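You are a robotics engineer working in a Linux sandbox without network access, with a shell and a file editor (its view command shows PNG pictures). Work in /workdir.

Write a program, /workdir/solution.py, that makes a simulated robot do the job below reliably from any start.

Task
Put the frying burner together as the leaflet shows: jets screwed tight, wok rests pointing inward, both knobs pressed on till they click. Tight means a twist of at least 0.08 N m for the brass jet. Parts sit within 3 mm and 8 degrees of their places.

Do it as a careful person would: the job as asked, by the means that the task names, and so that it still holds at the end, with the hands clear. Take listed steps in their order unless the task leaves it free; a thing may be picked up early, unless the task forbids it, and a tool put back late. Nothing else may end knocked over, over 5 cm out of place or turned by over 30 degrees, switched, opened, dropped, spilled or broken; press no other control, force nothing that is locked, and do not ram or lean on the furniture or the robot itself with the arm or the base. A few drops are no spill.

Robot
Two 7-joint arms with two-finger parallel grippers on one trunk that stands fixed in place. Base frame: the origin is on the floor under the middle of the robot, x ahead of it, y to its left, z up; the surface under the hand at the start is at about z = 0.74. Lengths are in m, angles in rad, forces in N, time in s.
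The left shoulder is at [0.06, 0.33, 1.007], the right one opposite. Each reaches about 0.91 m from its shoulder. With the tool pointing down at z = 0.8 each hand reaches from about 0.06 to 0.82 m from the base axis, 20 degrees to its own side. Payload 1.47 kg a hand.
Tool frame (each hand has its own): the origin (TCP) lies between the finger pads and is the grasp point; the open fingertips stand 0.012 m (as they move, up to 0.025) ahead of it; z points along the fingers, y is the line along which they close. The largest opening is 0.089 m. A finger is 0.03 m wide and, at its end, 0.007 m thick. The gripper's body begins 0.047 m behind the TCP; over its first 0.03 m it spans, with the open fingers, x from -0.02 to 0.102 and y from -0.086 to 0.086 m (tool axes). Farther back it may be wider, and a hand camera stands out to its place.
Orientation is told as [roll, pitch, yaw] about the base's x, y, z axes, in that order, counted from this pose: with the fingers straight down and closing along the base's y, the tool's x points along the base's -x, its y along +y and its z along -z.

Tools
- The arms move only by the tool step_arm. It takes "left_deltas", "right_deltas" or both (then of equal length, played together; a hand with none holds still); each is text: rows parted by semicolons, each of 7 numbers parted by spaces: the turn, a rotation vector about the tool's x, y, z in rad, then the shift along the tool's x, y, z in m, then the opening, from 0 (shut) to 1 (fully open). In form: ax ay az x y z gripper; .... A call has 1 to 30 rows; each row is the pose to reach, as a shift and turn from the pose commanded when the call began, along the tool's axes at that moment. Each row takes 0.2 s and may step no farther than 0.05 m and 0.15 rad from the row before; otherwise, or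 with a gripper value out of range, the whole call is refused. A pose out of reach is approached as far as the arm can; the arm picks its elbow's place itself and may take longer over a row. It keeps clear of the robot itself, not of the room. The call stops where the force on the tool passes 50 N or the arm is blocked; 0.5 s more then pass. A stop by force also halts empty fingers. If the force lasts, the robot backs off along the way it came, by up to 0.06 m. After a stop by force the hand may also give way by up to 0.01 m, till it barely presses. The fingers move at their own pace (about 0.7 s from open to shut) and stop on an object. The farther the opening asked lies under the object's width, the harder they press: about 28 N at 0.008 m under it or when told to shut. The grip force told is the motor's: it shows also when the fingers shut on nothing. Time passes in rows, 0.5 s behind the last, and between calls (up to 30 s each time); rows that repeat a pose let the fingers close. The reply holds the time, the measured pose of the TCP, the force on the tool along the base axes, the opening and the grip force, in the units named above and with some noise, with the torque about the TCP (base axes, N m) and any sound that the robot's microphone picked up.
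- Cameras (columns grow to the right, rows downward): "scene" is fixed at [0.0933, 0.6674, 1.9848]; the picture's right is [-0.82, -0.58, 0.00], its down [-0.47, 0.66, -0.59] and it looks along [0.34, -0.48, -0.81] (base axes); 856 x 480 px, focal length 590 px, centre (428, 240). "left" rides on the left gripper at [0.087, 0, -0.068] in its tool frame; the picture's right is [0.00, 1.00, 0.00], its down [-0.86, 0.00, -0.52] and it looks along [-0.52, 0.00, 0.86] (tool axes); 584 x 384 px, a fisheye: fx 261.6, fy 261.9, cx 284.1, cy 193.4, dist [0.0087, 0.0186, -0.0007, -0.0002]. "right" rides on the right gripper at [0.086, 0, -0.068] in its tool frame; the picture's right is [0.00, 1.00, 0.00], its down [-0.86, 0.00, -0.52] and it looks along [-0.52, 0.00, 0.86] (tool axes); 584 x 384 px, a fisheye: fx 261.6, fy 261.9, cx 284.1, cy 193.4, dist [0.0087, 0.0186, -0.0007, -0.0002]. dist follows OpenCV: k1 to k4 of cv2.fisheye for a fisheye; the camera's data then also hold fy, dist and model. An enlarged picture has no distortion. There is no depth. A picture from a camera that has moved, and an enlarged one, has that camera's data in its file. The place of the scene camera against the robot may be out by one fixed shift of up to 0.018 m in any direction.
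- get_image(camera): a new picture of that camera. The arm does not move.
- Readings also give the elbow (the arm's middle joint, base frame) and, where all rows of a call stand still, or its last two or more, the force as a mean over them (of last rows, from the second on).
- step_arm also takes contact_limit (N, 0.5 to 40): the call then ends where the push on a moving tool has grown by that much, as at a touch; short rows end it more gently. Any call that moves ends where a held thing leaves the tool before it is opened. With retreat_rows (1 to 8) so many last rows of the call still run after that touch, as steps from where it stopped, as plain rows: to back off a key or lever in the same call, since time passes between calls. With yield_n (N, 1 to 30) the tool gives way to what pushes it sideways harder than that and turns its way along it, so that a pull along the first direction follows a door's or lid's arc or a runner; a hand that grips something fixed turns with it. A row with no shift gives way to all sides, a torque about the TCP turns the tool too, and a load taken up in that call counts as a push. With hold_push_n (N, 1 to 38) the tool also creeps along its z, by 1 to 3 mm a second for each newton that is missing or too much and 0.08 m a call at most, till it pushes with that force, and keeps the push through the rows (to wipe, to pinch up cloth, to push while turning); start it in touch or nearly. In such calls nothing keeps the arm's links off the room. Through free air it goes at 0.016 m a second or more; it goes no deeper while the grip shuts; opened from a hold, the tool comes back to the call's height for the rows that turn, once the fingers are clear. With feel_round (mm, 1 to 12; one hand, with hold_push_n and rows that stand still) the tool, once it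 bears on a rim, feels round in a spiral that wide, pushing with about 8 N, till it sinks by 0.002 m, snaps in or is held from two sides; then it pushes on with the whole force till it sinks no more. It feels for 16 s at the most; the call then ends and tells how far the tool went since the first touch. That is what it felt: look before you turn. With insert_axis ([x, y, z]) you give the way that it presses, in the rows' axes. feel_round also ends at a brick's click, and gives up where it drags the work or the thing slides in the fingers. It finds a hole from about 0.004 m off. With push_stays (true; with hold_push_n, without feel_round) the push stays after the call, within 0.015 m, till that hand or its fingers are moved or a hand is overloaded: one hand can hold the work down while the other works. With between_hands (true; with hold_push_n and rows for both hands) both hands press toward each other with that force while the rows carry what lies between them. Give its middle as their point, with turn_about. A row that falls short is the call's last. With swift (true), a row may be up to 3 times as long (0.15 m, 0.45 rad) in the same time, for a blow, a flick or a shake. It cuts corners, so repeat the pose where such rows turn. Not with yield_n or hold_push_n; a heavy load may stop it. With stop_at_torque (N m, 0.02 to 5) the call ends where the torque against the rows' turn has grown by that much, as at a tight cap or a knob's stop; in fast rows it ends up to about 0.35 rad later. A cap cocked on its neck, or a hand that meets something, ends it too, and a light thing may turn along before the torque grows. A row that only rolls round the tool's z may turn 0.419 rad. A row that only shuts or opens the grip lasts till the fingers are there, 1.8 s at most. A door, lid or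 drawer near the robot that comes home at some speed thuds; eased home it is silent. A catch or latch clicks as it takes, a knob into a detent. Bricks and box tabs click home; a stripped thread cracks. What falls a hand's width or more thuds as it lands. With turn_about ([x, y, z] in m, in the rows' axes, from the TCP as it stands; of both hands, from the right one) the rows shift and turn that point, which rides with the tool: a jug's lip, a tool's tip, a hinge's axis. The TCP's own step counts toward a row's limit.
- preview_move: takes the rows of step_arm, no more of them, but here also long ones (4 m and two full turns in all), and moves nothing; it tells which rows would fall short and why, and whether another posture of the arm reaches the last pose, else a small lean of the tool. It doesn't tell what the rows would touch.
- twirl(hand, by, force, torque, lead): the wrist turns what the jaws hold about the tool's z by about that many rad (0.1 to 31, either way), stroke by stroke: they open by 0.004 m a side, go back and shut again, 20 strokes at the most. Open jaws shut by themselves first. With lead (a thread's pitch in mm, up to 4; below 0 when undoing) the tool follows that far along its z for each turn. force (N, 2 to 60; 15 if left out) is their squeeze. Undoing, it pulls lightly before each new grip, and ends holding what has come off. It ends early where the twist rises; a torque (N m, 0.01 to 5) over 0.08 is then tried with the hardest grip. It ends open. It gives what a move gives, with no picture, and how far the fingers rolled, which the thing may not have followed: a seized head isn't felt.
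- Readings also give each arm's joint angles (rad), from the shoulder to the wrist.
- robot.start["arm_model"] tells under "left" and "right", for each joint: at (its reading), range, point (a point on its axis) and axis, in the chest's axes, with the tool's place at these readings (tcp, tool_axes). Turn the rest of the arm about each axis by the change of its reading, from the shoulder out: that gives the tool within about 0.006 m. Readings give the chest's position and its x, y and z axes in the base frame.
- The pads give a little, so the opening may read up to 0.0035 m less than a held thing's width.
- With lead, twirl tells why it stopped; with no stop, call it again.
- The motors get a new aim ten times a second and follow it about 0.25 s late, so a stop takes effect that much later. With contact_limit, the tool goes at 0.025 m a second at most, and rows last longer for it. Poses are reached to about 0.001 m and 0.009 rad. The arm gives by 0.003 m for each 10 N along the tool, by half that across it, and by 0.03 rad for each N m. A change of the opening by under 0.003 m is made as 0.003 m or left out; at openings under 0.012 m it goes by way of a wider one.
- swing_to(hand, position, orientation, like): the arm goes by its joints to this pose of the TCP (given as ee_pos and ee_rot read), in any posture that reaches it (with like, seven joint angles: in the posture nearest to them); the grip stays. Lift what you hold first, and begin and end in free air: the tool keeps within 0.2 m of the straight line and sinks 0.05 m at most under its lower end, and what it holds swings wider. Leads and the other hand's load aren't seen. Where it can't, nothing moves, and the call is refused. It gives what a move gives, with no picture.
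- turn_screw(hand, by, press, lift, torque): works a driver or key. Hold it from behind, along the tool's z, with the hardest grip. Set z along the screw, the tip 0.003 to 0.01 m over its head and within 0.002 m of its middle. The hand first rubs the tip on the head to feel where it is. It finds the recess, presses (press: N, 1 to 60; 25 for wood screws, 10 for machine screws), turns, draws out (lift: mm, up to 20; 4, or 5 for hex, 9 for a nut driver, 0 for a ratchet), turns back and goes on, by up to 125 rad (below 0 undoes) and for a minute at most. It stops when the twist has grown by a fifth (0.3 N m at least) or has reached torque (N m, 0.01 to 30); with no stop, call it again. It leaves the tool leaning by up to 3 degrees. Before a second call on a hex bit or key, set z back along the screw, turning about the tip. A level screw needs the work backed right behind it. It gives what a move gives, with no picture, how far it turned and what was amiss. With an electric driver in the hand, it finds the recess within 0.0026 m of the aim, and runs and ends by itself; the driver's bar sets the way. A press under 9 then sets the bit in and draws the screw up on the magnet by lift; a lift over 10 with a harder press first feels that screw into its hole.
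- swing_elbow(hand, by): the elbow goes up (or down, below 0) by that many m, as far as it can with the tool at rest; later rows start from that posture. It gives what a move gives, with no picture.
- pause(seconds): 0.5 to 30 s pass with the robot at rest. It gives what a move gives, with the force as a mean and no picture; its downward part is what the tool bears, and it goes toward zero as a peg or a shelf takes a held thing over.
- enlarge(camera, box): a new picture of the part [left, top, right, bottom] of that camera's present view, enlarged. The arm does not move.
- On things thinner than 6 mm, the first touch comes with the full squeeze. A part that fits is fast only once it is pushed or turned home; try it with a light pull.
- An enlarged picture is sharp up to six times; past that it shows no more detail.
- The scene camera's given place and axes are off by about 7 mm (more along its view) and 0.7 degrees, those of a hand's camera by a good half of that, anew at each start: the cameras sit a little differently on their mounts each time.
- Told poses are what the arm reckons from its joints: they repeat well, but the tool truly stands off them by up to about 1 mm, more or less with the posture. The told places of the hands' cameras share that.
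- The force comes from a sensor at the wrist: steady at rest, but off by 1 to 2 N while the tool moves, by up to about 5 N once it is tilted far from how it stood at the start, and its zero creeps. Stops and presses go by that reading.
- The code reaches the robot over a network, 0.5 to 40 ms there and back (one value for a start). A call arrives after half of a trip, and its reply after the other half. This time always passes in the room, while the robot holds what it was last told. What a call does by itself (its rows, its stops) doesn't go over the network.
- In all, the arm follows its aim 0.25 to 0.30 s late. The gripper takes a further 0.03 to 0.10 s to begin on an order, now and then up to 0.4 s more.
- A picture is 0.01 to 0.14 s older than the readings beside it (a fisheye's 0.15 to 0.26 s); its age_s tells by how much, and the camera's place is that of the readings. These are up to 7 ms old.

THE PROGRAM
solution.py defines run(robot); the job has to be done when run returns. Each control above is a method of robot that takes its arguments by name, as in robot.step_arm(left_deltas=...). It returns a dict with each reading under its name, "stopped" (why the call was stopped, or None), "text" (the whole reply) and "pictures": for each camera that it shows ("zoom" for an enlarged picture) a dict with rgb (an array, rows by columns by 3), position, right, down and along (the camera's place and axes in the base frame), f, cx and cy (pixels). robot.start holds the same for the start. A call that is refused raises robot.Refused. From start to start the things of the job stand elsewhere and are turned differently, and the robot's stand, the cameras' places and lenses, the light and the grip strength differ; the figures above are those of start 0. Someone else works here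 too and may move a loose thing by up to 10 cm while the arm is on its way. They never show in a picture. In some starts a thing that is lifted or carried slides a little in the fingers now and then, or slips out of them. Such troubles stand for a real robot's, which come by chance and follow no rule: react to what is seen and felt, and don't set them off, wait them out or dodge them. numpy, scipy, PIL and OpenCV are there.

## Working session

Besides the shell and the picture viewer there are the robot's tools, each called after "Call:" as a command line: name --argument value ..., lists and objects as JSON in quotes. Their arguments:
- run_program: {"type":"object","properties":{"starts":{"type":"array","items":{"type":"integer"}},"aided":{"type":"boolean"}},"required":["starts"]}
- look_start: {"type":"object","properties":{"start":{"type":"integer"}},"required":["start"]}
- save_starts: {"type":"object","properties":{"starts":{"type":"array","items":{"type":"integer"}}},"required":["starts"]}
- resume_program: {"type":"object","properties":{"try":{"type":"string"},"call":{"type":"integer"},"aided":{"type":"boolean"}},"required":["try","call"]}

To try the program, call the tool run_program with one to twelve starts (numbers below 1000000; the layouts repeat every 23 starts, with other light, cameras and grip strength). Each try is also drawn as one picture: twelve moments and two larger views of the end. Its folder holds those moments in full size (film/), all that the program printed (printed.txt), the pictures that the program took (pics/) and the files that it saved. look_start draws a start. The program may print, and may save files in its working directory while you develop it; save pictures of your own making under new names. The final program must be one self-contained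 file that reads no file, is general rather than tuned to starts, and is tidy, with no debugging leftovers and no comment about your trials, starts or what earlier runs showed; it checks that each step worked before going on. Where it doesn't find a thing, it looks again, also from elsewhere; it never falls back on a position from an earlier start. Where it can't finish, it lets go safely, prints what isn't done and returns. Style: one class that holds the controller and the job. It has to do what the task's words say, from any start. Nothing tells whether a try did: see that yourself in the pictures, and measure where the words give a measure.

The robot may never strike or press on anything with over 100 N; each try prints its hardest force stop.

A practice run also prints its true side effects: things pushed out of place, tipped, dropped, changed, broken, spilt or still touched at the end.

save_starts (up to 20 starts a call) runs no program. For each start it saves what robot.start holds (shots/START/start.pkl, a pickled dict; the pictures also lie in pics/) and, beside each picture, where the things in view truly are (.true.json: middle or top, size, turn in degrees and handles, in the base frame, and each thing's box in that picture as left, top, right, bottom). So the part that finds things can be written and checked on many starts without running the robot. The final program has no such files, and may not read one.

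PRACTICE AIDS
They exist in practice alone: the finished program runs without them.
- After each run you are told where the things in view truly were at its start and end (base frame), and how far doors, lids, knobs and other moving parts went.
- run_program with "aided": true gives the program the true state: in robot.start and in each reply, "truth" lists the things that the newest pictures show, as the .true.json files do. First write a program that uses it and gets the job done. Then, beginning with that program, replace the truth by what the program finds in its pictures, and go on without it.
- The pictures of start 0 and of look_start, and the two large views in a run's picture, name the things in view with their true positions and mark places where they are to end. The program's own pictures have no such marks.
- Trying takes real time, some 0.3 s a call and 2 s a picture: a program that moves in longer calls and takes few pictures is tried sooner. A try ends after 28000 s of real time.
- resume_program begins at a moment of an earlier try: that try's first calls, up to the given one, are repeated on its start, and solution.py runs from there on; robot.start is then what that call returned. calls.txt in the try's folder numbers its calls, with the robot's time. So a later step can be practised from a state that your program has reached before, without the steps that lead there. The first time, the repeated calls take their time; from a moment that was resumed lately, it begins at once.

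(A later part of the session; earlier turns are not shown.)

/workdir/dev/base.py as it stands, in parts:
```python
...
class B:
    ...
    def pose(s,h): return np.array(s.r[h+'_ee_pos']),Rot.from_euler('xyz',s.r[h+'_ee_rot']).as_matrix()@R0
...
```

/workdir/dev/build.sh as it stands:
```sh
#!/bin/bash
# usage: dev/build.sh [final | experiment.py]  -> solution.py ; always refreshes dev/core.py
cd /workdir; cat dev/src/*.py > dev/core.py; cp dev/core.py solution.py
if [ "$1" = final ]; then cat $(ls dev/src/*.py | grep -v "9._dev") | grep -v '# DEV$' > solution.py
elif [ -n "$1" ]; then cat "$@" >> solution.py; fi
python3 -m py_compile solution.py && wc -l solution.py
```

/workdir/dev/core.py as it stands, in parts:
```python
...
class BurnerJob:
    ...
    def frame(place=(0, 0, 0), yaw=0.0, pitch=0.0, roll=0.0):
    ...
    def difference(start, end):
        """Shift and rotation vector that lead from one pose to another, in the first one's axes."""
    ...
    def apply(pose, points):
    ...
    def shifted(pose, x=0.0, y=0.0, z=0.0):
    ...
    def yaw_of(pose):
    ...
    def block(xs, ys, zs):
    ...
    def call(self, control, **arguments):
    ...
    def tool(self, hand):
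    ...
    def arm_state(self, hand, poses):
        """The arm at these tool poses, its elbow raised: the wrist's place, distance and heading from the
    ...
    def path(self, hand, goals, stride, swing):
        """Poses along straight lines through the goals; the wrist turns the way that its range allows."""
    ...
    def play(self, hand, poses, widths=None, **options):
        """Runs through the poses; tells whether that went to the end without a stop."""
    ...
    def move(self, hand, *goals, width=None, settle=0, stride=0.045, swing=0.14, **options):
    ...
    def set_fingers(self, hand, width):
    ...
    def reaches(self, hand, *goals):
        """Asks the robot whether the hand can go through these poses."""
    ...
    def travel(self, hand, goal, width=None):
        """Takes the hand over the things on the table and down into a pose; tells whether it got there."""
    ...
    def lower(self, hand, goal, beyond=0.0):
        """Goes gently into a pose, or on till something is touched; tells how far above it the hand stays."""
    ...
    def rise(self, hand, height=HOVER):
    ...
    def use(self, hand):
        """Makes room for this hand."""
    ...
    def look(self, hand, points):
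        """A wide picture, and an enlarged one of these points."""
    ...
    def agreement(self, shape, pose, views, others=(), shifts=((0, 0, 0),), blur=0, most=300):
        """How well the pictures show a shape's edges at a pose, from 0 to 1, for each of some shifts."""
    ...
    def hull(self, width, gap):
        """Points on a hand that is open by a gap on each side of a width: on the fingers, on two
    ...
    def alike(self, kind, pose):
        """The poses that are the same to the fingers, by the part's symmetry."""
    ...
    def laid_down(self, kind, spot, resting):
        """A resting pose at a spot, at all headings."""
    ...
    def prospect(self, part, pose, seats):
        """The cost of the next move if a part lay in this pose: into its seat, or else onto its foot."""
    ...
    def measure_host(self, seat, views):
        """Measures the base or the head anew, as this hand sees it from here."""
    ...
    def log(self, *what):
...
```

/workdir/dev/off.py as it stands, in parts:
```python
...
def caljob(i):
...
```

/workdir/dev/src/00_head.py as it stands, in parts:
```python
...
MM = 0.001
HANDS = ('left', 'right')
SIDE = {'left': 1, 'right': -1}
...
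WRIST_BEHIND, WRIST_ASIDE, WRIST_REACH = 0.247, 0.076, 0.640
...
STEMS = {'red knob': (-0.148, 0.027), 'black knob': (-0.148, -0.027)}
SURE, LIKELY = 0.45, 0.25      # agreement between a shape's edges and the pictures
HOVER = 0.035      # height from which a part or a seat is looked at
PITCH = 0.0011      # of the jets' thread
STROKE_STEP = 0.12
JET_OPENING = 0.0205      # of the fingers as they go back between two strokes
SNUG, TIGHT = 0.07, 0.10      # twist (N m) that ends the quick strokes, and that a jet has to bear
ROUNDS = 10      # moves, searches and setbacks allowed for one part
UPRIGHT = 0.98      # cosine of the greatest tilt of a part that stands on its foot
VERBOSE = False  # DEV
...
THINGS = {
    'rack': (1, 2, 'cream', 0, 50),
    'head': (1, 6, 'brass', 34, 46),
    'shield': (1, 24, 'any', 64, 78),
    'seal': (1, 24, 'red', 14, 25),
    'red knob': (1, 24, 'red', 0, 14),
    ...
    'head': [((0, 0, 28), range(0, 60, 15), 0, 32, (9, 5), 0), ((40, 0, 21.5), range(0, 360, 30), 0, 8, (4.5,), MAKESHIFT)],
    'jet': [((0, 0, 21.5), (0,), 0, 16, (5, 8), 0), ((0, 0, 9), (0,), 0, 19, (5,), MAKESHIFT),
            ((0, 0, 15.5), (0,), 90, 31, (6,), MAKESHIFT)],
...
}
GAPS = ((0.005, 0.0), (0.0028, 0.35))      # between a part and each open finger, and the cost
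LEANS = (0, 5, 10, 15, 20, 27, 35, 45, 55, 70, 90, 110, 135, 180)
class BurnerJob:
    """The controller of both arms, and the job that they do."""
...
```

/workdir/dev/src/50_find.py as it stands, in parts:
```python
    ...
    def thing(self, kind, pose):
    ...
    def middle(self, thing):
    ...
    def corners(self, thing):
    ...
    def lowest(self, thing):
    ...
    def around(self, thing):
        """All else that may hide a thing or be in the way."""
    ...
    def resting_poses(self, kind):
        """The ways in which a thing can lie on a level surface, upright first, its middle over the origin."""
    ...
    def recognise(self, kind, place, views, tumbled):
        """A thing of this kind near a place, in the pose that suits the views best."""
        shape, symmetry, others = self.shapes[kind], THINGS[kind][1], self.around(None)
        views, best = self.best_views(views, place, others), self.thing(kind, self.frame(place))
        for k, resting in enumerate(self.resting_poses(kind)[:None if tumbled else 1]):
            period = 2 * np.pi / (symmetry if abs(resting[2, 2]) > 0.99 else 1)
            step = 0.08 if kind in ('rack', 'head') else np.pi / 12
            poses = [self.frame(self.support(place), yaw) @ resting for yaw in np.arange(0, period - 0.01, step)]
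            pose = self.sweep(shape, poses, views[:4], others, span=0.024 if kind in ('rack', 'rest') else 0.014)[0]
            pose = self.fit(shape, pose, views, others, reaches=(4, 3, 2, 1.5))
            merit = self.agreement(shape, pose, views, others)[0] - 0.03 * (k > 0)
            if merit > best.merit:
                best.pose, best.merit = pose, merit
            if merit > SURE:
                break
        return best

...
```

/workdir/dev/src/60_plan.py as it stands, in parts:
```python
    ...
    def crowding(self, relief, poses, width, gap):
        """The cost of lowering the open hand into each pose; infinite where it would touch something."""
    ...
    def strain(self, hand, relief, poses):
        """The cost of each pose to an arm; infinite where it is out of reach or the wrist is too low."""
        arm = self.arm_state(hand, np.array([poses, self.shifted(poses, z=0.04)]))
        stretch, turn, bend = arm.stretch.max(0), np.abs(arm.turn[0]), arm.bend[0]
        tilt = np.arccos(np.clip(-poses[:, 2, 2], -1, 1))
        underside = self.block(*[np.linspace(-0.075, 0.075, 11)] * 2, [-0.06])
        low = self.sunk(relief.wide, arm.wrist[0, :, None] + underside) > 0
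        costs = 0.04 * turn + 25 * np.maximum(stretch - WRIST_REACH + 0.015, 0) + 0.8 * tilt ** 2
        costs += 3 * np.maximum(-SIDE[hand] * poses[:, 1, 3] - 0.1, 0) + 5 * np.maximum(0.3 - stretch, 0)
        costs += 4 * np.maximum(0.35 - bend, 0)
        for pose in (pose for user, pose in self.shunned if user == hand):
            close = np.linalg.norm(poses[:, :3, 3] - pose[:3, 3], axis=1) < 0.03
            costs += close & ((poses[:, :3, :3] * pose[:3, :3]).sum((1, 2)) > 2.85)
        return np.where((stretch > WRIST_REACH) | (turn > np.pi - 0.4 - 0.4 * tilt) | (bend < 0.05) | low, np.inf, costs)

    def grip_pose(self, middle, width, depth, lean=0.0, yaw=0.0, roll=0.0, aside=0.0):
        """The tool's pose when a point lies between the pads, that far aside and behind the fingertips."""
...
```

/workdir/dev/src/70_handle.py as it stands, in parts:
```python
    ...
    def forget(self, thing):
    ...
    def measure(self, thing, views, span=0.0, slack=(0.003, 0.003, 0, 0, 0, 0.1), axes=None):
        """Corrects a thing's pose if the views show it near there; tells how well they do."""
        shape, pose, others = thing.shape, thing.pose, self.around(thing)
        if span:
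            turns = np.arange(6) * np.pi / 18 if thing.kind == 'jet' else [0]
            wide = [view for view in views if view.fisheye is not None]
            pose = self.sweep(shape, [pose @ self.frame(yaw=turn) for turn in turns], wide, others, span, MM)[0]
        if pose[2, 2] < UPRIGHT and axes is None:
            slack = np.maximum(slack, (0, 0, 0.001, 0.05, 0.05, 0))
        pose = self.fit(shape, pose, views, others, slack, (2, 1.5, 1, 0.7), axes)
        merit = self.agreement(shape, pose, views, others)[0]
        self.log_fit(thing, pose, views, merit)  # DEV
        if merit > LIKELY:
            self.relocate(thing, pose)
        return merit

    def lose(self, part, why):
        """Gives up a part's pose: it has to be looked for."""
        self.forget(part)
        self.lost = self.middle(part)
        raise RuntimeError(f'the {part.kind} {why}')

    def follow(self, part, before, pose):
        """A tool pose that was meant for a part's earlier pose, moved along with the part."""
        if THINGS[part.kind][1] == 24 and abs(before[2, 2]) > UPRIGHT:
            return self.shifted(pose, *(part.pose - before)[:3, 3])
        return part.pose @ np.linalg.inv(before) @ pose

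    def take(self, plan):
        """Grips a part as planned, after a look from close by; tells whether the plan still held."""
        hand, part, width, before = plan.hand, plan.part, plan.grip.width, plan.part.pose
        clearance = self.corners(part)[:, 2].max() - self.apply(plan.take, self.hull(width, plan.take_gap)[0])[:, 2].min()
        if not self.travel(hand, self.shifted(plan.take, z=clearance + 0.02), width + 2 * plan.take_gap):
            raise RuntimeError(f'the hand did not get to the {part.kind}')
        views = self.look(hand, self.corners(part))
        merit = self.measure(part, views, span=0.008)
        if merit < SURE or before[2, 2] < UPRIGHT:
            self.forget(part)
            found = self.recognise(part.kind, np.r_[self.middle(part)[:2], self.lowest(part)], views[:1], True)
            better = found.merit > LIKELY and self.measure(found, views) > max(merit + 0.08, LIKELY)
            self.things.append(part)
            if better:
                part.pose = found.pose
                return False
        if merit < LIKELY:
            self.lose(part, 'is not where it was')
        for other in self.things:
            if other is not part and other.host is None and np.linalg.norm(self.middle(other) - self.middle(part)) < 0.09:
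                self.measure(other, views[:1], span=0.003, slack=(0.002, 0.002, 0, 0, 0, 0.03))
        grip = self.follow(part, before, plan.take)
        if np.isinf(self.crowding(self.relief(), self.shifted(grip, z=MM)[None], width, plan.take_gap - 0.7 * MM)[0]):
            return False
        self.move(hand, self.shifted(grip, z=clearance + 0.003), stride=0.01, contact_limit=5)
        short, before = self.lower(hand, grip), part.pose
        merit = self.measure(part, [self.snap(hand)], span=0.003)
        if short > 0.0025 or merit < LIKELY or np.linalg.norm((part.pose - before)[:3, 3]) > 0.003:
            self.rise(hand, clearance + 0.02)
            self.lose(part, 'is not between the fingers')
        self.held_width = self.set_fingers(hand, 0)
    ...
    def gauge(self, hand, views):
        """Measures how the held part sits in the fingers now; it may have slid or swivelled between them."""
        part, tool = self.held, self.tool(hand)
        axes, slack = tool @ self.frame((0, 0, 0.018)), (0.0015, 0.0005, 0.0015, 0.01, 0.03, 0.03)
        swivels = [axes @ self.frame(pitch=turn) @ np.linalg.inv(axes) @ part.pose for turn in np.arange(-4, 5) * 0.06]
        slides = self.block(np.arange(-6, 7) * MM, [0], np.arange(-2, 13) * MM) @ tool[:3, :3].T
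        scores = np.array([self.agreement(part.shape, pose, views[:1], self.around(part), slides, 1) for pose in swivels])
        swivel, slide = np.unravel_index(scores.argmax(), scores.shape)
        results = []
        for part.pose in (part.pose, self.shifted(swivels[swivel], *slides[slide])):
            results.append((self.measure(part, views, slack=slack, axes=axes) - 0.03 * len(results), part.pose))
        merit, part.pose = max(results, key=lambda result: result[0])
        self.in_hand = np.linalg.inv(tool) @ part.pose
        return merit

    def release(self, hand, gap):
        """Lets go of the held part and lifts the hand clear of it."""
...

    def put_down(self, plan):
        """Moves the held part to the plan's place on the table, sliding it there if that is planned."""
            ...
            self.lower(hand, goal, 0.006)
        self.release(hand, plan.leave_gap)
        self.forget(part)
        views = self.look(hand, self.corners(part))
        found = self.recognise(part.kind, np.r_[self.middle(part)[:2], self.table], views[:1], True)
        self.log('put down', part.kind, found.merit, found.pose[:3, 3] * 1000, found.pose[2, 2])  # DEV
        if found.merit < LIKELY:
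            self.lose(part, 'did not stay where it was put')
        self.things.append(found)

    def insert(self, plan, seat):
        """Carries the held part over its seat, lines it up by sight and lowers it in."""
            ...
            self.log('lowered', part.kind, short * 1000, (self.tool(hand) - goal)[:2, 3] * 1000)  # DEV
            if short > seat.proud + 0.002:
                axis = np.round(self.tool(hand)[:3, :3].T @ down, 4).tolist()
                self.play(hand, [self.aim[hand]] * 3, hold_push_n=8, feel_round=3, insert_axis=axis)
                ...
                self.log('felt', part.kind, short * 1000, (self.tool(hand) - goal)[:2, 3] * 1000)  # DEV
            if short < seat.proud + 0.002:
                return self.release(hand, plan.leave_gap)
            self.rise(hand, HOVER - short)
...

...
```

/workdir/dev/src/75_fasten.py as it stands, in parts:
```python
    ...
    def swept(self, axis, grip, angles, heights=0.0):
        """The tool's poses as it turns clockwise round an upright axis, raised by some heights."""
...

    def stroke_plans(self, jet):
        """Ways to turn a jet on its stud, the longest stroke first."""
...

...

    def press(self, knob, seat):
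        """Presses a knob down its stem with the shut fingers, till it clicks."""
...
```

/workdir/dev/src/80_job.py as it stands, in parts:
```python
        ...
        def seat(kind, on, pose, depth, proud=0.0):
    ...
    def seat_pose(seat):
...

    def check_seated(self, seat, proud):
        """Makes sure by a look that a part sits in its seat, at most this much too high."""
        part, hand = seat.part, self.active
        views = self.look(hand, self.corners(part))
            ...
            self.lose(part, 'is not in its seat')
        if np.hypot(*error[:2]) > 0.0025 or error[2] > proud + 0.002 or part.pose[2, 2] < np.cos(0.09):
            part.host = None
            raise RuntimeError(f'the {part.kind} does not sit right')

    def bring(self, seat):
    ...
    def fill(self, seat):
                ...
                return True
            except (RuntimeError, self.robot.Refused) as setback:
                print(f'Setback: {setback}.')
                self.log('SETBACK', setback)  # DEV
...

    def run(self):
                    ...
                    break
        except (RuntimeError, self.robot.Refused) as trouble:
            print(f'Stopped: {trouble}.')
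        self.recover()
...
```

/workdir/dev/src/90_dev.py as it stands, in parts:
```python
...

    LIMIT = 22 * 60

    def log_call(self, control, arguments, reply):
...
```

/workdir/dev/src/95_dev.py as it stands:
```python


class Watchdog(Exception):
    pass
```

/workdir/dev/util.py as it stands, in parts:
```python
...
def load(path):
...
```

```bash
cd /workdir && cp -r dev/src dev/src_bak_2100 && python3 - <<'EOF'
import re
def sub(path, old, new, count=1):
    s=open(path).read()
    assert old in s, (path, old)
    open(path,'w').write(s.replace(old,new,count))

# ---- constants
p='dev/src/00_head.py'
sub(p,"""JET_OPENING = 0.0205      # of the fingers as they go back between two strokes
SNUG, TIGHT = 0.07, 0.10      # twist (N m) that ends the quick strokes, and that a jet has to bear
ROUNDS = 10      # moves, searches and setbacks allowed for one part
""","""SNUG, TIGHT = 0.07, 0.15      # twist (N m) that ends the quick strokes, and that a jet has to bear
SEATED = 0.0045      # a part that stays higher than this is on the rim of its seat
ROUNDS = 16      # moves, searches and setbacks allowed for one part
""")
sub(p,"'jet': [((0, 0, 21.5), (0,), 0, 16, (5, 8), 0),","'jet': [((0, 0, 21.5), (0,), 0, 16, (5, 4, 8), 0),")
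sub(p,"""GAPS = (""","""# Holds for turning a jet: the height of the fingertips over its foot, the fingers' opening as they come
# and go, and the opening for which there has to be room all the way round.
BY_BARREL = Record(height=0.017, opening=0.0205, room=0.017)
BY_HEXAGON = Record(height=0.009, opening=0.0235, room=0.025)
GAPS = (""")

# ---- handling
p='dev/src/70_handle.py'
sub(p,"""            turns = np.arange(6) * np.pi / 18 if thing.kind == 'jet' else [0]
""","""            turns = np.arange(6) * np.pi / 18 if thing.kind == 'jet' and pose[2, 2] > UPRIGHT else [0]
""")
sub(p,"""        if pose[2, 2] < UPRIGHT and axes is None:
            slack = np.maximum(slack, (0, 0, 0.001, 0.05, 0.05, 0))
""","")
sub(p,'''    def lose(self, part, why):''','''    def inspect(self, part, views):
        """Measures a loose part, trying other ways to lie where there is doubt; tells how well it is seen."""
        merit = self.measure(part, views, span=0.008)
        if merit < CERTAIN or part.pose[2, 2] < UPRIGHT:
            self.forget(part)
            found = self.recognise(part.kind, np.r_[self.middle(part)[:2], self.lowest(part)], views[:1], True)
            rival = self.measure(found, views) if found.merit > LIKELY else 0
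            self.things.append(part)
            if rival > max(merit + 0.08, LIKELY):
                part.pose, merit = found.pose, rival
        return merit

    def lose(self, part, why):''')
sub(p,"""        if THINGS[part.kind][1] == 24 and abs(before[2, 2]) > UPRIGHT:
            return self.shifted(pose, *(part.pose - before)[:3, 3])
        return part.pose @ np.linalg.inv(before) @ pose
""","""        if THINGS[part.kind][1] == 24 and abs(before[2, 2]) > UPRIGHT:
            return self.shifted(pose, *(part.pose - before)[:3, 3])
        return self.alike(part.kind, part.pose)[0] @ np.linalg.inv(self.alike(part.kind, before)[0]) @ pose
""")
sub(p,"""        merit = self.measure(part, views, span=0.008)
        if merit < SURE or before[2, 2] < UPRIGHT:
            self.forget(part)
            found = self.recognise(part.kind, np.r_[self.middle(part)[:2], self.lowest(part)], views[:1], True)
            better = found.merit > LIKELY and self.measure(found, views) > max(merit + 0.08, LIKELY)
            self.things.append(part)
            if better:
                part.pose = found.pose
                return False
        if merit < LIKELY:
            self.lose(part, 'is not where it was')
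""","""        if self.inspect(part, views) < LIKELY:
            self.lose(part, 'is not where it was')
        grip = self.follow(part, before, plan.take)
        shift, turn = np.linalg.norm(self.difference(plan.take, grip).reshape(2, 3), axis=1)
        if shift > 0.02 or turn > 0.2 or abs(part.pose[2, 2] - before[2, 2]) > 0.05:
            return False
""")
sub(p,"""        grip = self.follow(part, before, plan.take)
        if np.isinf(""","""        if np.isinf(""")
sub(p,'''        axes, slack = tool @ self.frame((0, 0, 0.018)), (0.0015, 0.0005, 0.0015, 0.01, 0.03, 0.03)
        swivels = [axes @ self.frame(pitch=turn) @ np.linalg.inv(axes) @ part.pose for turn in np.arange(-4, 5) * 0.06]
        slides = self.block(np.arange(-6, 7) * MM, [0], np.arange(-2, 13) * MM) @ tool[:3, :3].T
        scores = np.array([self.agreement(part.shape, pose, views[:1], self.around(part), slides, 1) for pose in swivels])
        swivel, slide = np.unravel_index(scores.argmax(), scores.shape)
        results = []
        for part.pose in (part.pose, self.shifted(swivels[swivel], *slides[slide])):
            results.append((self.measure(part, views, slack=slack, axes=axes) - 0.03 * len(results), part.pose))
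        merit, part.pose = max(results, key=lambda result: result[0])
''','''        axes = self.frame(self.apply(tool, (0, 0, 0.018)), self.yaw_of(tool))
        swivels = [axes @ self.frame(pitch=turn) @ np.linalg.inv(axes) @ part.pose for turn in np.arange(-4, 5) * 0.06]
        slides = self.block(np.arange(-5, 6) * MM, [0], np.arange(-12, 3) * MM) @ axes[:3, :3].T
        scores = np.array([self.agreement(part.shape, pose, views[:1], self.around(part), slides, 1) for pose in swivels])
        swivel, slide = np.unravel_index(scores.argmax(), scores.shape)
        results = []
        for part.pose, sag in ((part.pose, 0.0002), (self.shifted(swivels[swivel], *slides[slide]), 0.0015)):
            merit = self.measure(part, views, slack=(0.001, 0.0005, sag, 0.01, 0.03, 0.03), axes=axes)
            results.append((merit - 0.06 * len(results), part.pose))
        merit, part.pose = max(results, key=lambda result: result[0])
''')
sub(p,'''        self.release(hand, plan.leave_gap)
        self.forget(part)
        views = self.look(hand, self.corners(part))
        found = self.recognise(part.kind, np.r_[self.middle(part)[:2], self.table], views[:1], True)
        self.log('put down', part.kind, found.merit, found.pose[:3, 3] * 1000, found.pose[2, 2])  # DEV
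        if found.merit < LIKELY:
            self.lose(part, 'did not stay where it was put')
        self.things.append(found)
''','''        self.release(hand, plan.leave_gap)
        part.pose = self.settled(part)
        merit = self.inspect(part, self.look(hand, self.corners(part)))
        self.log('put down', part.kind, merit, part.pose[:3, 3] * 1000, part.pose[2, 2])  # DEV
        if merit < LIKELY:
            self.lose(part, 'did not stay where it was put')
''')
sub(p,'''    def put_down(self, plan):''','''    def settled(self, part):
        """The pose in which a part that was just let go comes to rest on the table."""
        poses = [self.frame((*self.middle(part)[:2], self.table), yaw) @ resting
                 for resting, yaw in product(self.resting_poses(part.kind), np.radians(np.arange(0, 360, 2)))]
        weights = (0.01, 0.01, 1) if THINGS[part.kind][1] == 24 else 1
        return max(poses, key=lambda pose: (pose[:3, :3] * part.pose[:3, :3] * weights).sum())

    def put_down(self, plan):''')
sub(p,"            if short > seat.proud + 0.002:\n","            if short > seat.proud + 0.002:\n")
sub(p,"            if short < seat.proud + 0.002:\n","            if short < seat.proud + SEATED:\n")

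p='dev/src/00_head.py'
sub(p,"SURE, LIKELY = 0.45, 0.25 ","CERTAIN, SURE, LIKELY = 0.55, 0.45, 0.25 ")
p='dev/src/50_find.py'
sub(p,"""            if merit > SURE:
                break
        return best""","""            if merit > CERTAIN:
                break
        return best""")

p='dev/src/80_job.py'
sub(p,'''    def check_seated(self, seat, proud):
        """Makes sure by a look that a part sits in its seat, at most this much too high."""
''','''    def check_seated(self, seat, proud):
        """Makes sure by a look that a part sits in its seat, standing proud by no more than it should."""
''')
sub(p,'''error[2] > proud + 0.002 or part.pose[2, 2] < np.cos(0.09):
            part.host = None
            raise RuntimeError(f'the {part.kind} does not sit right')
''','''error[2] > proud + SEATED or part.pose[2, 2] < np.cos(0.09):
            part.host = None
            raise RuntimeError(f'the {part.kind} does not sit right')
        part.pose = self.frame((*part.pose[:2, 3], self.seat_pose(seat)[2, 3] + proud), self.yaw_of(part.pose))
''')
EOF
cat > /tmp/t1.py <<'EOF'
import sys; sys.path.insert(0,'/workdir/dev')
from off import *
import os; os.chdir('/workdir/dev')
j,d=caljob(0)
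# failing pose of the crossing arm
for yaw in np.radians(np.arange(0,360,15)):
    p=j.frame((.3297,.2094,.9),yaw,np.radians(56))@core.TOOL_DOWN
    a=j.arm_state('right',p); print(round(np.degrees(yaw)), a.wrist.round(3), a.stretch.round(3), a.bend.round(2), a.turn.round(2), a.heading.round(2))
print(j.shoulder)
EOF
dev/build.sh && python3 /tmp/t1.py; grep -n "out of reach" runs/016_start0/log.txt | cut -c100-420 | head -2
```

```text
1640 solution.py
0 [0.511 0.146 1.073] 0.659 0.62 2.15 0.81
15 [0.513 0.202 1.082] 0.703 0.63 2.34 0.87
30 [0.497 0.258 1.091] 0.737 0.64 2.56 0.93
45 [0.464 0.308 1.098] 0.761 0.64 2.8 1.01
60 [0.415 0.348 1.101] 0.771 0.64 3.08 1.09
75 [0.356 0.371 1.1  ] 0.767 0.64 -2.93 1.17
90 [0.295 0.376 1.094] 0.75 0.64 -2.66 1.25
105 [0.237 0.363 1.086] 0.72 0.63 -2.43 1.32
120 [0.189 0.334 1.077] 0.68 0.63 -2.24 1.38
135 [0.159 0.293 1.075] 0.635 0.69 -2.2 1.41
150 [0.143 0.246 1.075] 0.586 0.64 -2.19 1.43
165 [0.138 0.195 1.073] 0.535 0.5 -2.16 1.42
180 [0.147 0.145 1.071] 0.487 0.31 -2.12 1.39
195 [0.17  0.098 1.07 ] 0.447 0.09 -2.1 1.32
210 [0.203 0.06  1.069] 0.42 -0.11 -2.08 1.22
225 [0.246 0.036 1.072] 0.416 -0.22 -2.15 1.1
240 [0.27  0.053 1.097] 0.446 -0.16 -2.78 1.07
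255 [0.229 0.053 1.08 ] 0.425 -0.22 2.29 1.16
270 [0.264 0.026 1.069] 0.415 -0.18 2.09 1.05
285 [0.313 0.015 1.069] 0.432 -0.01 2.09 0.94
300 [0.365 0.018 1.071] 0.467 0.21 2.11 0.85
315 [0.413 0.036 1.072] 0.512 0.42 2.14 0.8
330 [0.455 0.065 1.074] 0.562 0.58 2.17 0.79
345 [0.487 0.104 1.075] 0.613 0.68 2.2 0.79
{'left': array([0.0599, 0.33  , 1.0072]), 'right': array([ 0.0599, -0.33  ,  1.0072])}
236 right hand out of reach, approached as far as the arm can: row 7 (row 7: the arm would meet the other arm; short by 0.009 m and 0.052 rad)
3 right hand out of reach, approached as far as the arm can: row 7 (row 7: the arm would meet the other arm; short by 0.009 m and 0.052 rad)
```

```bash
cd /workdir && python3 - <<'EOF'
def sub(path, old, new, count=1):
    s=open(path).read()
    assert old in s, (path, old)
    open(path,'w').write(s.replace(old,new,count))
p='dev/src/60_plan.py'
sub(p,'''"""The cost of each pose to an arm; infinite where it is out of reach or the wrist is too low."""''',
 '''"""The cost of each pose to an arm; infinite where it is out of reach, or the wrist is too low or too far across."""''')
sub(p,"""        costs = 0.04 * turn + 25""","""        across = -SIDE[hand] * arm.wrist[0, :, 1] > 0.6 * arm.wrist[0, :, 0]
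        costs = 0.04 * turn + 25""")
sub(p,"costs += close & ((poses[:, :3, :3] * pose[:3, :3]).sum((1, 2)) > 2.85)","costs += 2 * (close & ((poses[:, :3, :3] * pose[:3, :3]).sum((1, 2)) > 2.85))")
sub(p,"""        return np.where((stretch > WRIST_REACH) | (turn > np.pi - 0.4 - 0.4 * tilt) | (bend < 0.05) | low, np.inf, costs)
""","""        beyond = (stretch > WRIST_REACH) | (turn > np.pi - 0.4 - 0.4 * tilt) | (bend < 0.05)
        return np.where(beyond | low | across, np.inf, costs)
""")
s=open('dev/src/75_fasten.py').read()
a=s.index("    def stroke_plans"); b=s.index("    def press(")
new='''    def stroke_plans(self, jet, hold, enough):
        """Ways to turn a jet on its stud, by strokes that are no longer than is enough; the best first."""
        relief, plans, angles = self.relief(jet), [], np.arange(0, 4 * np.pi, STROKE_STEP)
        for hand, lean in product(HANDS, np.arange(-5, 6) / 10):
            grip = self.grip_pose((0, 0, hold.height + 0.0045), 0.016, 0.0045 - 0.004 * abs(lean), lean)
            poses = self.swept(jet.pose[:3, 3], grip, angles)
            costs = self.crowding(relief, poses, 0.016, (hold.room - 0.016) / 2) + self.strain(hand, relief, poses)
            for run in np.split(np.arange(len(angles)), np.flatnonzero(np.isinf(costs))):
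                if len(run) > 6:
                    first, last = angles[run[[1, -1]]]
                    span = min(last - first, enough)
                    merit = min(last - first, 1.5 * enough) - 4 * abs(lean) - 0.3 * costs[run[1:]].mean()
                    plans.append(Record(hand=hand, grip=self.frame(yaw=(span - first - last) / 2) @ grip, span=span,
                                        swift=not lean, merit=merit + 0.7 * (hand == self.active)))
        return sorted(plans, key=lambda plan: -plan.merit)

    def reach_round(self, jet, seat, hold, enough):
        """Brings open fingers round a jet on its stud; gives the plan for the strokes."""
        for plan in self.stroke_plans(jet, hold, enough)[:8]:
            self.use(plan.hand)
            stroke = self.swept(jet.pose[:3, 3], plan.grip, np.linspace(0, plan.span, 9))
            if (self.travel(plan.hand, self.shifted(stroke[0], z=HOVER), BY_HEXAGON.opening)
                    and self.reaches(plan.hand, *stroke)):
                self.measure_host(seat, self.look(plan.hand, self.corners(seat.host)))
                jet.pose = self.shifted(jet.pose, *(self.seat_pose(seat) - jet.pose)[:2, 3])
                start = self.swept(jet.pose[:3, 3], plan.grip, [0])[0]
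                self.move(plan.hand, self.shifted(start, z=0.035 - hold.height), stride=0.006, contact_limit=5)
                if self.lower(plan.hand, start) < 0.003:
                    self.log('strokes', plan.hand, plan.swift, plan.span, np.degrees(np.arccos(-start[2, 2])))  # DEV
                    return plan
                self.rise(plan.hand)
        raise RuntimeError('no hand gets round the jet to turn it')

    def grip_jet(self, hand, jet, hold):
        if abs(self.set_fingers(hand, 0) - 0.017) > 0.004:
            self.set_fingers(hand, hold.opening)
            self.rise(hand)
            self.lose(jet, 'is not on its stud')

    def twist(self, hand, axis):
        """The torque on the tool about an upright axis, by the latest reading."""
        lever = self.tool(hand)[:3, 3] - axis
        return self.now[hand + '_wrist_torque'][2] + np.cross(lever, self.now[hand + '_contact_force'])[2]

    def run_down(self, jet, seat):
        """Turns a jet down its stud by the barrel, in quick strokes, till it resists."""
        plan = self.reach_round(jet, seat, BY_BARREL, 2 * np.pi)
        hand, axis = plan.hand, self.seat_pose(seat)[:3, 3]
        angles = np.linspace(0, plan.span, int(plan.span / (STROKE_STEP * (3 if plan.swift else 1))) + 2)
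        for _ in range(int(THREAD / plan.span) + 2):
            self.grip_jet(hand, jet, BY_BARREL)
            heights = np.maximum(jet.pose[2, 3] - axis[2] - angles * PITCH / (2 * np.pi), 0)
            stroke = self.swept(axis, plan.grip, angles, heights - 0.0005)
            free = self.play(hand, list(stroke[1:]), swift=plan.swift, stop_at_torque=SNUG)
            self.log('stroke', free, self.now[hand + '_contact_force'])  # DEV
            self.set_fingers(hand, BY_BARREL.opening)
            if not free:
                break
            jet.pose = self.shifted(jet.pose, z=axis[2] + heights[-1] - jet.pose[2, 3])
            back = list(self.swept(axis, plan.grip, angles[::-1], heights[-1]))
            self.play(hand, back + back[-1:], swift=plan.swift)
        self.rise(hand)

    def tighten(self, jet, seat):
        """Turns a jet on by its hexagon, in small steps; tells whether it came to bear the full twist."""
        plan = self.reach_round(jet, seat, BY_HEXAGON, 0.8)
        hand, axis = plan.hand, jet.pose[:3, 3]
        self.call('pause', seconds=0.6)
        idle, twist = self.twist(hand, axis), 0
        self.grip_jet(hand, jet, BY_HEXAGON)
        for pose in self.swept(axis, plan.grip, np.arange(0.05, plan.span + 0.01, 0.05)):
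            self.play(hand, [pose])
            twist = self.twist(hand, axis) - idle
            self.log('twist', twist, self.now[hand + '_width'], self.now[hand + '_finger_force'], self.now[hand + '_contact_force'])  # DEV
            if twist > TIGHT:
                break
        self.set_fingers(hand, BY_HEXAGON.opening)
        self.rise(hand)
        return twist > TIGHT

    def screw(self, jet, seat):
        for _ in range(3):
            self.run_down(jet, seat)
            if self.tighten(jet, seat):
                return
        raise RuntimeError('the jet does not get tight')

'''
open('dev/src/75_fasten.py','w').write(s[:a]+new+s[b:])
sub('dev/src/00_head.py',"PITCH = 0.0011      # of the jets' thread\n","PITCH, THREAD = 0.0011, 19.0      # of the jets' thread, and its length in rad\n")
EOF
cat > dev/t_stroke.py <<'EOF'
from off import *
import time
for i in map(int,sys.argv[1:]):
  j,d=caljob(i); T=[j.thing(k,p) for k,p in pickle.load(open(f'things{i}.pkl','rb'))]; j.fixtures=T[:3]
  for dx,dy in ((0,0),(.05,0),(.05,.05),(.05,-.1),(-.05,.05)):
    B=j.frame((.665+dx,-.02+dy,.74)); j.base=B
    j.fixtures=[j.thing('base',B),j.thing('feet',B)]
    H=j.thing('head',B@j.frame((0,0,.058),np.pi/6)); j.things=[H]; out=[]; t0=time.time()
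    for k in (0,5,1,4,2,3):
        jet=j.thing('jet',H.pose@j.frame(yaw=k*np.pi/3)@j.frame((.04,0,.0173))); j.things.append(jet)
        s=''
        for hold,enough in ((core.BY_BARREL,2*np.pi),(core.BY_HEXAGON,.8)):
            P=j.stroke_plans(jet,hold,enough)
            if P: p=P[0]; j.active=p.hand; s+=f'{p.hand[0]}{p.span:.1f}/{np.degrees(np.arccos(min(1,-p.grip[2,2]))):.0f}({len(P)}) '
            else: s+='NONE '
            jet.pose=j.shifted(jet.pose,z=-.0033*(hold is core.BY_BARREL))
        out.append(s)
    print((dx,dy),round(time.time()-t0,1),'| '.join(out))
EOF
dev/build.sh && cd dev && python3 t_stroke.py 0
```

```text
1666 solution.py
(0, 0) 4.0 l2.3/11(52) r0.8/6(25) | r2.9/6(48) r0.8/0(20) | r5.4/0(64) r0.8/0(43) | r5.3/0(55) r0.8/0(40) | r5.4/0(60) r0.8/0(46) | r5.4/0(62) r0.8/0(44) 
(0.05, 0) 3.8 r1.8/23(17) r0.8/17(6) | r1.8/17(19) NONE | r1.9/17(38) l0.6/11(14) | r2.5/6(39) r0.7/6(20) | r2.9/6(60) r0.8/0(36) | r5.3/0(58) r0.8/0(27) 
(0.05, 0.05) 3.7 l1.9/17(20) l0.6/23(7) | l1.4/17(16) l0.8/17(2) | l2.8/6(39) l0.8/6(20) | l2.0/17(39) r0.7/17(12) | l5.4/0(53) l0.8/0(24) | l5.3/0(62) l0.8/0(34) 
(0.05, -0.1) 3.8 r2.0/11(26) r0.8/6(10) | r2.5/11(27) r0.8/6(12) | r3.0/6(37) r0.8/0(16) | r5.4/0(34) r0.8/0(32) | r5.4/0(40) r0.8/0(39) | r5.4/0(35) r0.8/0(15) 
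(-0.05, 0.05) 3.9 l5.3/0(60) l0.8/0(45) | l5.4/0(62) l0.8/0(30) | l5.4/0(58) l0.8/0(54) | l5.4/0(58) l0.8/0(64) | l5.4/0(56) l0.8/0(53) | l5.4/0(54) l0.8/0(52) 
```

```bash
cd /workdir/dev && python3 - <<'EOF'
import json,glob
for i in range(12):
    t=json.load(open(glob.glob(f'../shots/{i}/pics/*scene.true.json')[0]))
    t=t if isinstance(t,list) else t.get('things',t)
    b=[x for x in t if 'base' in x['name']]
    print(i,[ (x['name'],x.get('centre') or x.get('top')) for x in b])
EOF
cat > t_stroke2.py <<'EOF'
from off import *
import time
j,d=caljob(0)
for height,room in ((.009,.025),(.0105,.025),(.0105,.0235),(.009,.0235)):
  hold=Record(height=height,opening=.0235,room=room); print(height,room)
  for bx,by in ((.70,-.02),(.72,-.02),(.72,0.0),(.72,.03),(.72,-.07)):
    B=j.frame((bx,by,.74)); j.base=B
    j.fixtures=[j.thing('base',B),j.thing('feet',B)]
    H=j.thing('head',B@j.frame((0,0,.058),np.pi/6)); j.things=[H]; out=[]; t0=time.time()
    for k in (0,5,1,4):
        jet=j.thing('jet',H.pose@j.frame(yaw=k*np.pi/3)@j.frame((.04,0,.014))); j.things.append(jet)
        P=j.stroke_plans(jet,hold,.8)
        if P: p=P[0]; j.active=p.hand; s=f'{p.hand[0]}{p.span:.1f}/{np.degrees(np.arccos(min(1,-p.grip[2,2]))):.0f}({len(P)}) '
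        else: s='NONE '
        out.append(s)
    print('  ',(bx,by),'| '.join(out))
EOF
python3 t_stroke2.py
```

```text
0 []
1 []
2 []
3 []
4 []
5 []
6 []
7 []
8 []
9 []
10 []
11 []
0.009 0.025
   (0.7, -0.02) r0.8/11(8) | r0.6/17(5) | l0.7/6(20) | r0.8/0(24) 
   (0.72, -0.02) r0.8/17(6) | NONE | l0.7/17(12) | r0.6/6(18) 
   (0.72, 0.0) r0.7/17(6) | l0.7/17(2) | l0.6/11(16) | r0.6/11(15) 
   (0.72, 0.03) r0.7/23(5) | l0.8/17(2) | l0.7/6(20) | r0.6/17(11) 
   (0.72, -0.07) r0.8/11(8) | r0.7/17(4) | l0.6/23(7) | r0.8/0(24) 
0.0105 0.025
   (0.7, -0.02) r0.8/11(8) | r0.6/17(6) | l0.7/6(21) | r0.8/0(24) 
   (0.72, -0.02) r0.8/17(6) | NONE | l0.6/17(12) | r0.6/6(18) 
   (0.72, 0.0) r0.7/17(6) | l0.7/17(2) | l0.6/11(15) | r0.6/11(15) 
   (0.72, 0.03) r0.7/23(4) | l0.8/17(2) | l0.7/6(20) | r0.6/17(11) 
   (0.72, -0.07) r0.8/11(8) | r0.7/17(4) | l0.6/23(7) | r0.8/0(24) 
0.0105 0.0235
   (0.7, -0.02) r0.8/11(8) | r0.6/17(11) | l0.7/6(22) | r0.8/0(24) 
   (0.72, -0.02) r0.8/17(6) | l0.7/23(2) | l0.6/17(11) | r0.6/6(17) 
   (0.72, 0.0) r0.7/17(6) | l0.7/17(4) | l0.6/11(14) | r0.6/11(15) 
   (0.72, 0.03) r0.7/23(4) | l0.8/17(4) | l0.7/6(20) | r0.6/17(10) 
   (0.72, -0.07) r0.8/11(8) | r0.7/17(8) | l0.6/23(7) | r0.8/0(24) 
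0.009 0.0235
   (0.7, -0.02) r0.8/11(8) | r0.6/17(9) | l0.7/6(22) | r0.8/0(24) 
   (0.72, -0.02) r0.8/17(6) | l0.7/23(2) | l0.6/17(12) | r0.6/6(17) 
   (0.72, 0.0) r0.7/17(6) | l0.7/17(4) | l0.6/11(15) | r0.6/11(15) 
   (0.72, 0.03) r0.7/23(5) | l0.8/17(4) | l0.7/6(20) | r0.6/17(10) 
   (0.72, -0.07) r0.8/11(8) | r0.6/17(8) | l0.6/23(7) | r0.8/0(24) 
```

```bash
cd /workdir && python3 - <<'EOF'
def sub(path, old, new, count=1):
    s=open(path).read()
    assert old in s, (path, old)
    open(path,'w').write(s.replace(old,new,count))
p='dev/src/00_head.py'
sub(p,"""# Holds for turning a jet: the height of the fingertips over its foot, the fingers' opening as they come
# and go, and the opening for which there has to be room all the way round.
BY_BARREL = Record(height=0.017, opening=0.0205, room=0.017)
BY_HEXAGON = Record(height=0.009, opening=0.0235, room=0.025)
""","""# Holds for turning a jet: the height of the fingertips over its foot, the fingers' opening as they let
# go, the opening for which there has to be room all the way round, and the twist (N m) to tighten with.
BY_BARREL = Record(height=0.017, opening=0.0205, room=0.017, twist=0.10)
BY_HEXAGON = Record(height=0.009, opening=0.0235, room=0.0235, twist=0.15)
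""")
sub(p,"SNUG, TIGHT = 0.07, 0.15      # twist (N m) that ends the quick strokes, and that a jet has to bear\n",
 "SNUG = 0.07      # twist (N m) that ends the quick strokes\nLAST_STROKE = 0.8\n")
p='dev/src/75_fasten.py'
sub(p,"""        plan = self.reach_round(jet, seat, BY_BARREL, 2 * np.pi)
""","""        jet.pose = self.shifted(self.seat_pose(seat), z=seat.proud)
        plan = self.reach_round(jet, seat, BY_BARREL, 2 * np.pi)
""")
sub(p,'''        """Turns a jet on by its hexagon, in small steps; tells whether it came to bear the full twist."""
        plan = self.reach_round(jet, seat, BY_HEXAGON, 0.8)
''','''        """Turns a jet on in small steps, by its hexagon if there is room; tells whether it got tight."""
        jet.pose = self.seat_pose(seat)
        hold = BY_HEXAGON if self.stroke_plans(jet, BY_HEXAGON, LAST_STROKE) else BY_BARREL
        plan = self.reach_round(jet, seat, hold, LAST_STROKE)
''')
sub(p,"        self.grip_jet(hand, jet, BY_HEXAGON)\n","        self.grip_jet(hand, jet, hold)\n")
sub(p,"""            if twist > TIGHT:
                break
        self.set_fingers(hand, BY_HEXAGON.opening)
        self.rise(hand)
        return twist > TIGHT""","""            if twist > hold.twist:
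                break
        self.set_fingers(hand, hold.opening)
        self.rise(hand)
        return twist > hold.twist""")
sub('dev/src/80_job.py',"            except (RuntimeError, self.robot.Refused) as setback:\n","            except Exception as setback:\n                self.log_trouble(setback)  # DEV\n")
sub('dev/src/80_job.py',"        except (RuntimeError, self.robot.Refused) as trouble:\n","        except Exception as trouble:\n            self.log_trouble(trouble)  # DEV\n")
sub('dev/src/95_dev.py',"Watchdog(Exception)","Watchdog(BaseException)")
sub('dev/src/90_dev.py',"    LIMIT = 22 * 60\n","""    LIMIT = 75 * 60

    def log_trouble(self, trouble):
        import traceback
        if type(trouble) is not RuntimeError:
            self.log('BUG', traceback.format_exc())
            print('BUG', repr(trouble))
""")
EOF
cat > dev/exp1.py <<'EOF'


_steps = BurnerJob.leaflet_steps
import os
START = int(os.getcwd().split('start')[-1]) if 'start' in os.getcwd() else -1
LIST = (0, 1, 2) if START in (0, 1, 2, 5) else (0, 1, 2, 3) if START in (3, 7) else (0, 1, 6, 7) if START == 4 else (10, 11, 12, 13)
BurnerJob.leaflet_steps = lambda self: [s for k, s in enumerate(_steps(self)) if k in LIST]
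BurnerJob.LIMIT = 22 * 60
_bring = BurnerJob.bring
def bring(self, seat):
    """worst part first"""
    if not hasattr(seat, 'culled'):
        seat.culled = True
        loose = [t for t in self.things if t.kind == seat.kind and t.host is None]
        if len(loose) > 1 and START in (0, 1, 2, 5):
            goals = self.alike(seat.kind, self.seat_pose(seat))
            loose.sort(key=lambda part: self.prospect(part, part.pose, goals) + 20 * (part.pose[2, 2] < UPRIGHT))
            for t in loose[:-1]:
                t.host = self.fixtures[1]
    return _bring(self, seat)
BurnerJob.bring = bring
if START == 4:
    _screw = BurnerJob.screw
    def screw(self, jet, seat):
        _screw(self, jet, seat)
        if getattr(self, 'once', 0):
            BY_HEXAGON.twist = 9
            self.tighten(jet, seat); self.tighten(jet, seat)
        self.once = 1
    BurnerJob.screw = screw
EOF
dev/build.sh dev/exp1.py && cd dev && K=jet python3 t_plan.py 0 1 2 5
```

```text
1708 solution.py
0 43 jet:r0.3/5/5 jet:r0.5/10/10 jet:r0.3 jet:l0.4 jet:r0.5/5/5 jet[relay r24.8/1/1 [0.35 0.07] -0.0][relay l9.8/1/1 [0.34 0.31] -0.0][relay r5.7/56/35 [0.35 0.3 ] 1.0]:l0.6/5/5
1 12 jet:r0.3/5/5 jet:r0.5/10/10 jet:r0.2 jet:r0.3/5/5 jet:r0.3 jet:NONE
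2 50 jet:l0.6/15/15 jet:l0.6/15/15 jet:r0.4/10/10 jet:l0.5/5/5 jet:r0.3/5/5 jet[relay r30.6/46/46M [0.46 0.01] -0.0][relay r8.1/1/1 [ 0.47 -0.21] -0.0][relay l4.2/56/35 [ 0.48 -0.2 ] 1.0]:r0.5/10/10
5 16 jet:r0.2 jet:r0.3 jet:r0.2 jet:r0.2 jet:r0.4/10/10 jet[relay r7.6/1/1 [0.52 0.09] -0.0][relay r3.6/56/35 [0.5 0.1] 1.0]:r0.2
```

```bash
cd /workdir/dev && cat > t_right.py <<'EOF'
from off import *
import time
np.set_printoptions(linewidth=200,suppress=True,precision=2)
j,d=caljob(0); B=j.frame((.665,-.02,.74)); j.base=B
j.fixtures=[j.thing('base',B),j.thing('feet',B)]
R=j.resting_poses('jet'); print([round(np.degrees(np.arccos(r[2,2]))) for r in R])
def tilt(p): return int(round(np.degrees(np.arccos(min(1,-p[2,2])))))
for spot in ((.4,-.15),(.4,-.3),(.55,-.3),(.35,0.)):
  out=[]
  for yaw in range(0,360,30):
    jet=j.thing('jet',j.frame((*spot,.74),np.radians(yaw))@j.alike('jet',R[1])[0]); j.things=[jet]
    P=j.plans(jet,j.laid_down('jet',(*spot,.74),R[0]))
    out.append(f'{yaw}:'+(f'{P[0].hand[0]}{P[0].cost:.1f}/{tilt(P[0].take)}/{tilt(P[0].leave)}' if P else '-'))
  print(spot,' '.join(out))
jet=j.thing('jet',j.frame((.45,-.3,.74),np.pi)@j.alike('jet',R[1])[0]); j.things=[jet]; rel=j.relief()
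for lean in (35,45,55,-35,-45,-55):
  for depth,aside in ((5,10),(5,-10),(4,10),(4,-10),(3,12),(3,-12)):
    g=j.grip_pose(np.array((0,0,.0215)),.016,depth*MM,np.radians(lean),0,0,aside*MM)
    poses=j.alike('jet',jet.pose)@g
    k=np.argmin(poses[:,2,2]); p=poses[k]
    H=j.hull(.016,.005)
    if p[2,2]<-.5: print(lean,depth,aside,tilt(p),'cam up' if p[2,0]>0 else 'cam down',[round(1000*(j.apply(p,h)[:,2].min()-.74),1) for h in H], j.crowding(rel,p[None],.016,.005), j.strain('right',rel,p[None]))
EOF
python3 t_right.py
```

```text
[0, 91, 98, 180]
(0.4, -0.15) 0:- 30:- 60:- 90:- 120:- 150:- 180:- 210:- 240:- 270:- 300:- 330:-
(0.4, -0.3) 0:- 30:- 60:- 90:- 120:- 150:- 180:- 210:- 240:- 270:- 300:- 330:l4.4/56/35
(0.55, -0.3) 0:- 30:- 60:- 90:- 120:- 150:- 180:- 210:- 240:- 270:- 300:- 330:-
(0.35, 0.0) 0:- 30:- 60:- 90:- 120:- 150:- 180:- 210:- 240:- 270:- 300:- 330:-
35 5 10 56 cam down [np.float64(1.2), np.float64(-0.5), np.float64(-3.0), np.float64(-32.6)] [inf] [0.79]
35 5 -10 56 cam down [np.float64(-15.5), np.float64(-17.1), np.float64(-19.6), np.float64(-49.2)] [inf] [0.79]
35 4 10 56 cam down [np.float64(1.7), np.float64(0.0), np.float64(-2.4), np.float64(-32.0)] [inf] [0.79]
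35 4 -10 56 cam down [np.float64(-14.9), np.float64(-16.6), np.float64(-19.1), np.float64(-48.7)] [inf] [0.79]
35 3 12 56 cam down [np.float64(3.9), np.float64(2.3), np.float64(-0.2), np.float64(-29.8)] [inf] [0.79]
35 3 -12 56 cam down [np.float64(-16.0), np.float64(-17.7), np.float64(-20.2), np.float64(-49.8)] [inf] [0.79]
45 5 10 46 cam down [np.float64(1.0), np.float64(-0.4), np.float64(-2.6), np.float64(-10.7)] [inf] [0.54]
45 5 -10 46 cam down [np.float64(-13.4), np.float64(-14.9), np.float64(-17.0), np.float64(-25.1)] [inf] [0.54]
45 4 10 46 cam down [np.float64(1.7), np.float64(0.3), np.float64(-1.9), np.float64(-10.0)] [inf] [0.54]
45 4 -10 46 cam down [np.float64(-12.7), np.float64(-14.2), np.float64(-16.3), np.float64(-24.4)] [inf] [0.54]
45 3 12 46 cam down [np.float64(3.8), np.float64(2.4), np.float64(0.2), np.float64(-7.9)] [inf] [0.54]
45 3 -12 46 cam down [np.float64(-13.5), np.float64(-14.9), np.float64(-17.1), np.float64(-25.2)] [inf] [0.54]
55 5 10 36 cam down [np.float64(1.1), np.float64(-0.1), np.float64(-1.9), np.float64(11.8)] [0.16] [0.35]
55 5 -10 36 cam down [np.float64(-10.7), np.float64(-11.9), np.float64(-13.7), np.float64(-0.0)] [inf] [0.34]
55 4 10 36 cam down [np.float64(1.9), np.float64(0.7), np.float64(-1.0), np.float64(12.6)] [0.15] [0.35]
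55 4 -10 36 cam down [np.float64(-9.9), np.float64(-11.1), np.float64(-12.9), np.float64(0.8)] [inf] [0.34]
55 3 12 36 cam down [np.float64(3.9), np.float64(2.7), np.float64(0.9), np.float64(14.6)] [0.11] [0.35]
55 3 -12 36 cam down [np.float64(-10.3), np.float64(-11.5), np.float64(-13.2), np.float64(0.4)] [inf] [0.34]
-35 5 10 56 cam up [np.float64(-15.5), np.float64(-17.1), np.float64(-19.6), np.float64(6.2)] [inf] [inf]
-35 5 -10 56 cam up [np.float64(1.2), np.float64(-0.5), np.float64(-3.0), np.float64(22.9)] [0.2] [inf]
-35 4 10 56 cam up [np.float64(-14.9), np.float64(-16.6), np.float64(-19.1), np.float64(6.8)] [inf] [inf]
-35 4 -10 56 cam up [np.float64(1.7), np.float64(0.0), np.float64(-2.4), np.float64(23.4)] [0.2] [inf]
-35 3 12 56 cam up [np.float64(-16.0), np.float64(-17.7), np.float64(-20.2), np.float64(5.7)] [inf] [inf]
-35 3 -12 56 cam up [np.float64(3.9), np.float64(2.3), np.float64(-0.2), np.float64(25.6)] [0.] [inf]
-45 5 10 46 cam up [np.float64(-13.4), np.float64(-14.9), np.float64(-17.0), np.float64(17.7)] [inf] [inf]
-45 5 -10 46 cam up [np.float64(1.0), np.float64(-0.4), np.float64(-2.6), np.float64(32.2)] [0.2] [inf]
-45 4 10 46 cam up [np.float64(-12.7), np.float64(-14.2), np.float64(-16.3), np.float64(18.4)] [inf] [inf]
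-45 4 -10 46 cam up [np.float64(1.7), np.float64(0.3), np.float64(-1.9), np.float64(32.9)] [0.] [inf]
-45 3 12 46 cam up [np.float64(-13.5), np.float64(-14.9), np.float64(-17.1), np.float64(17.7)] [inf] [inf]
-45 3 -12 46 cam up [np.float64(3.8), np.float64(2.4), np.float64(0.2), np.float64(35.0)] [0.] [inf]
-55 5 10 36 cam up [np.float64(-10.7), np.float64(-11.9), np.float64(-13.7), np.float64(25.4)] [inf] [inf]
-55 5 -10 36 cam up [np.float64(1.1), np.float64(-0.1), np.float64(-1.9), np.float64(37.2)] [0.] [0.42]
-55 4 10 36 cam up [np.float64(-9.9), np.float64(-11.1), np.float64(-12.9), np.float64(26.2)] [inf] [inf]
-55 4 -10 36 cam up [np.float64(1.9), np.float64(0.7), np.float64(-1.0), np.float64(38.0)] [0.] [0.42]
-55 3 12 36 cam up [np.float64(-10.3), np.float64(-11.5), np.float64(-13.2), np.float64(25.8)] [inf] [inf]
-55 3 -12 36 cam up [np.float64(3.9), np.float64(2.7), np.float64(0.9), np.float64(40.0)] [0.] [0.42]
```

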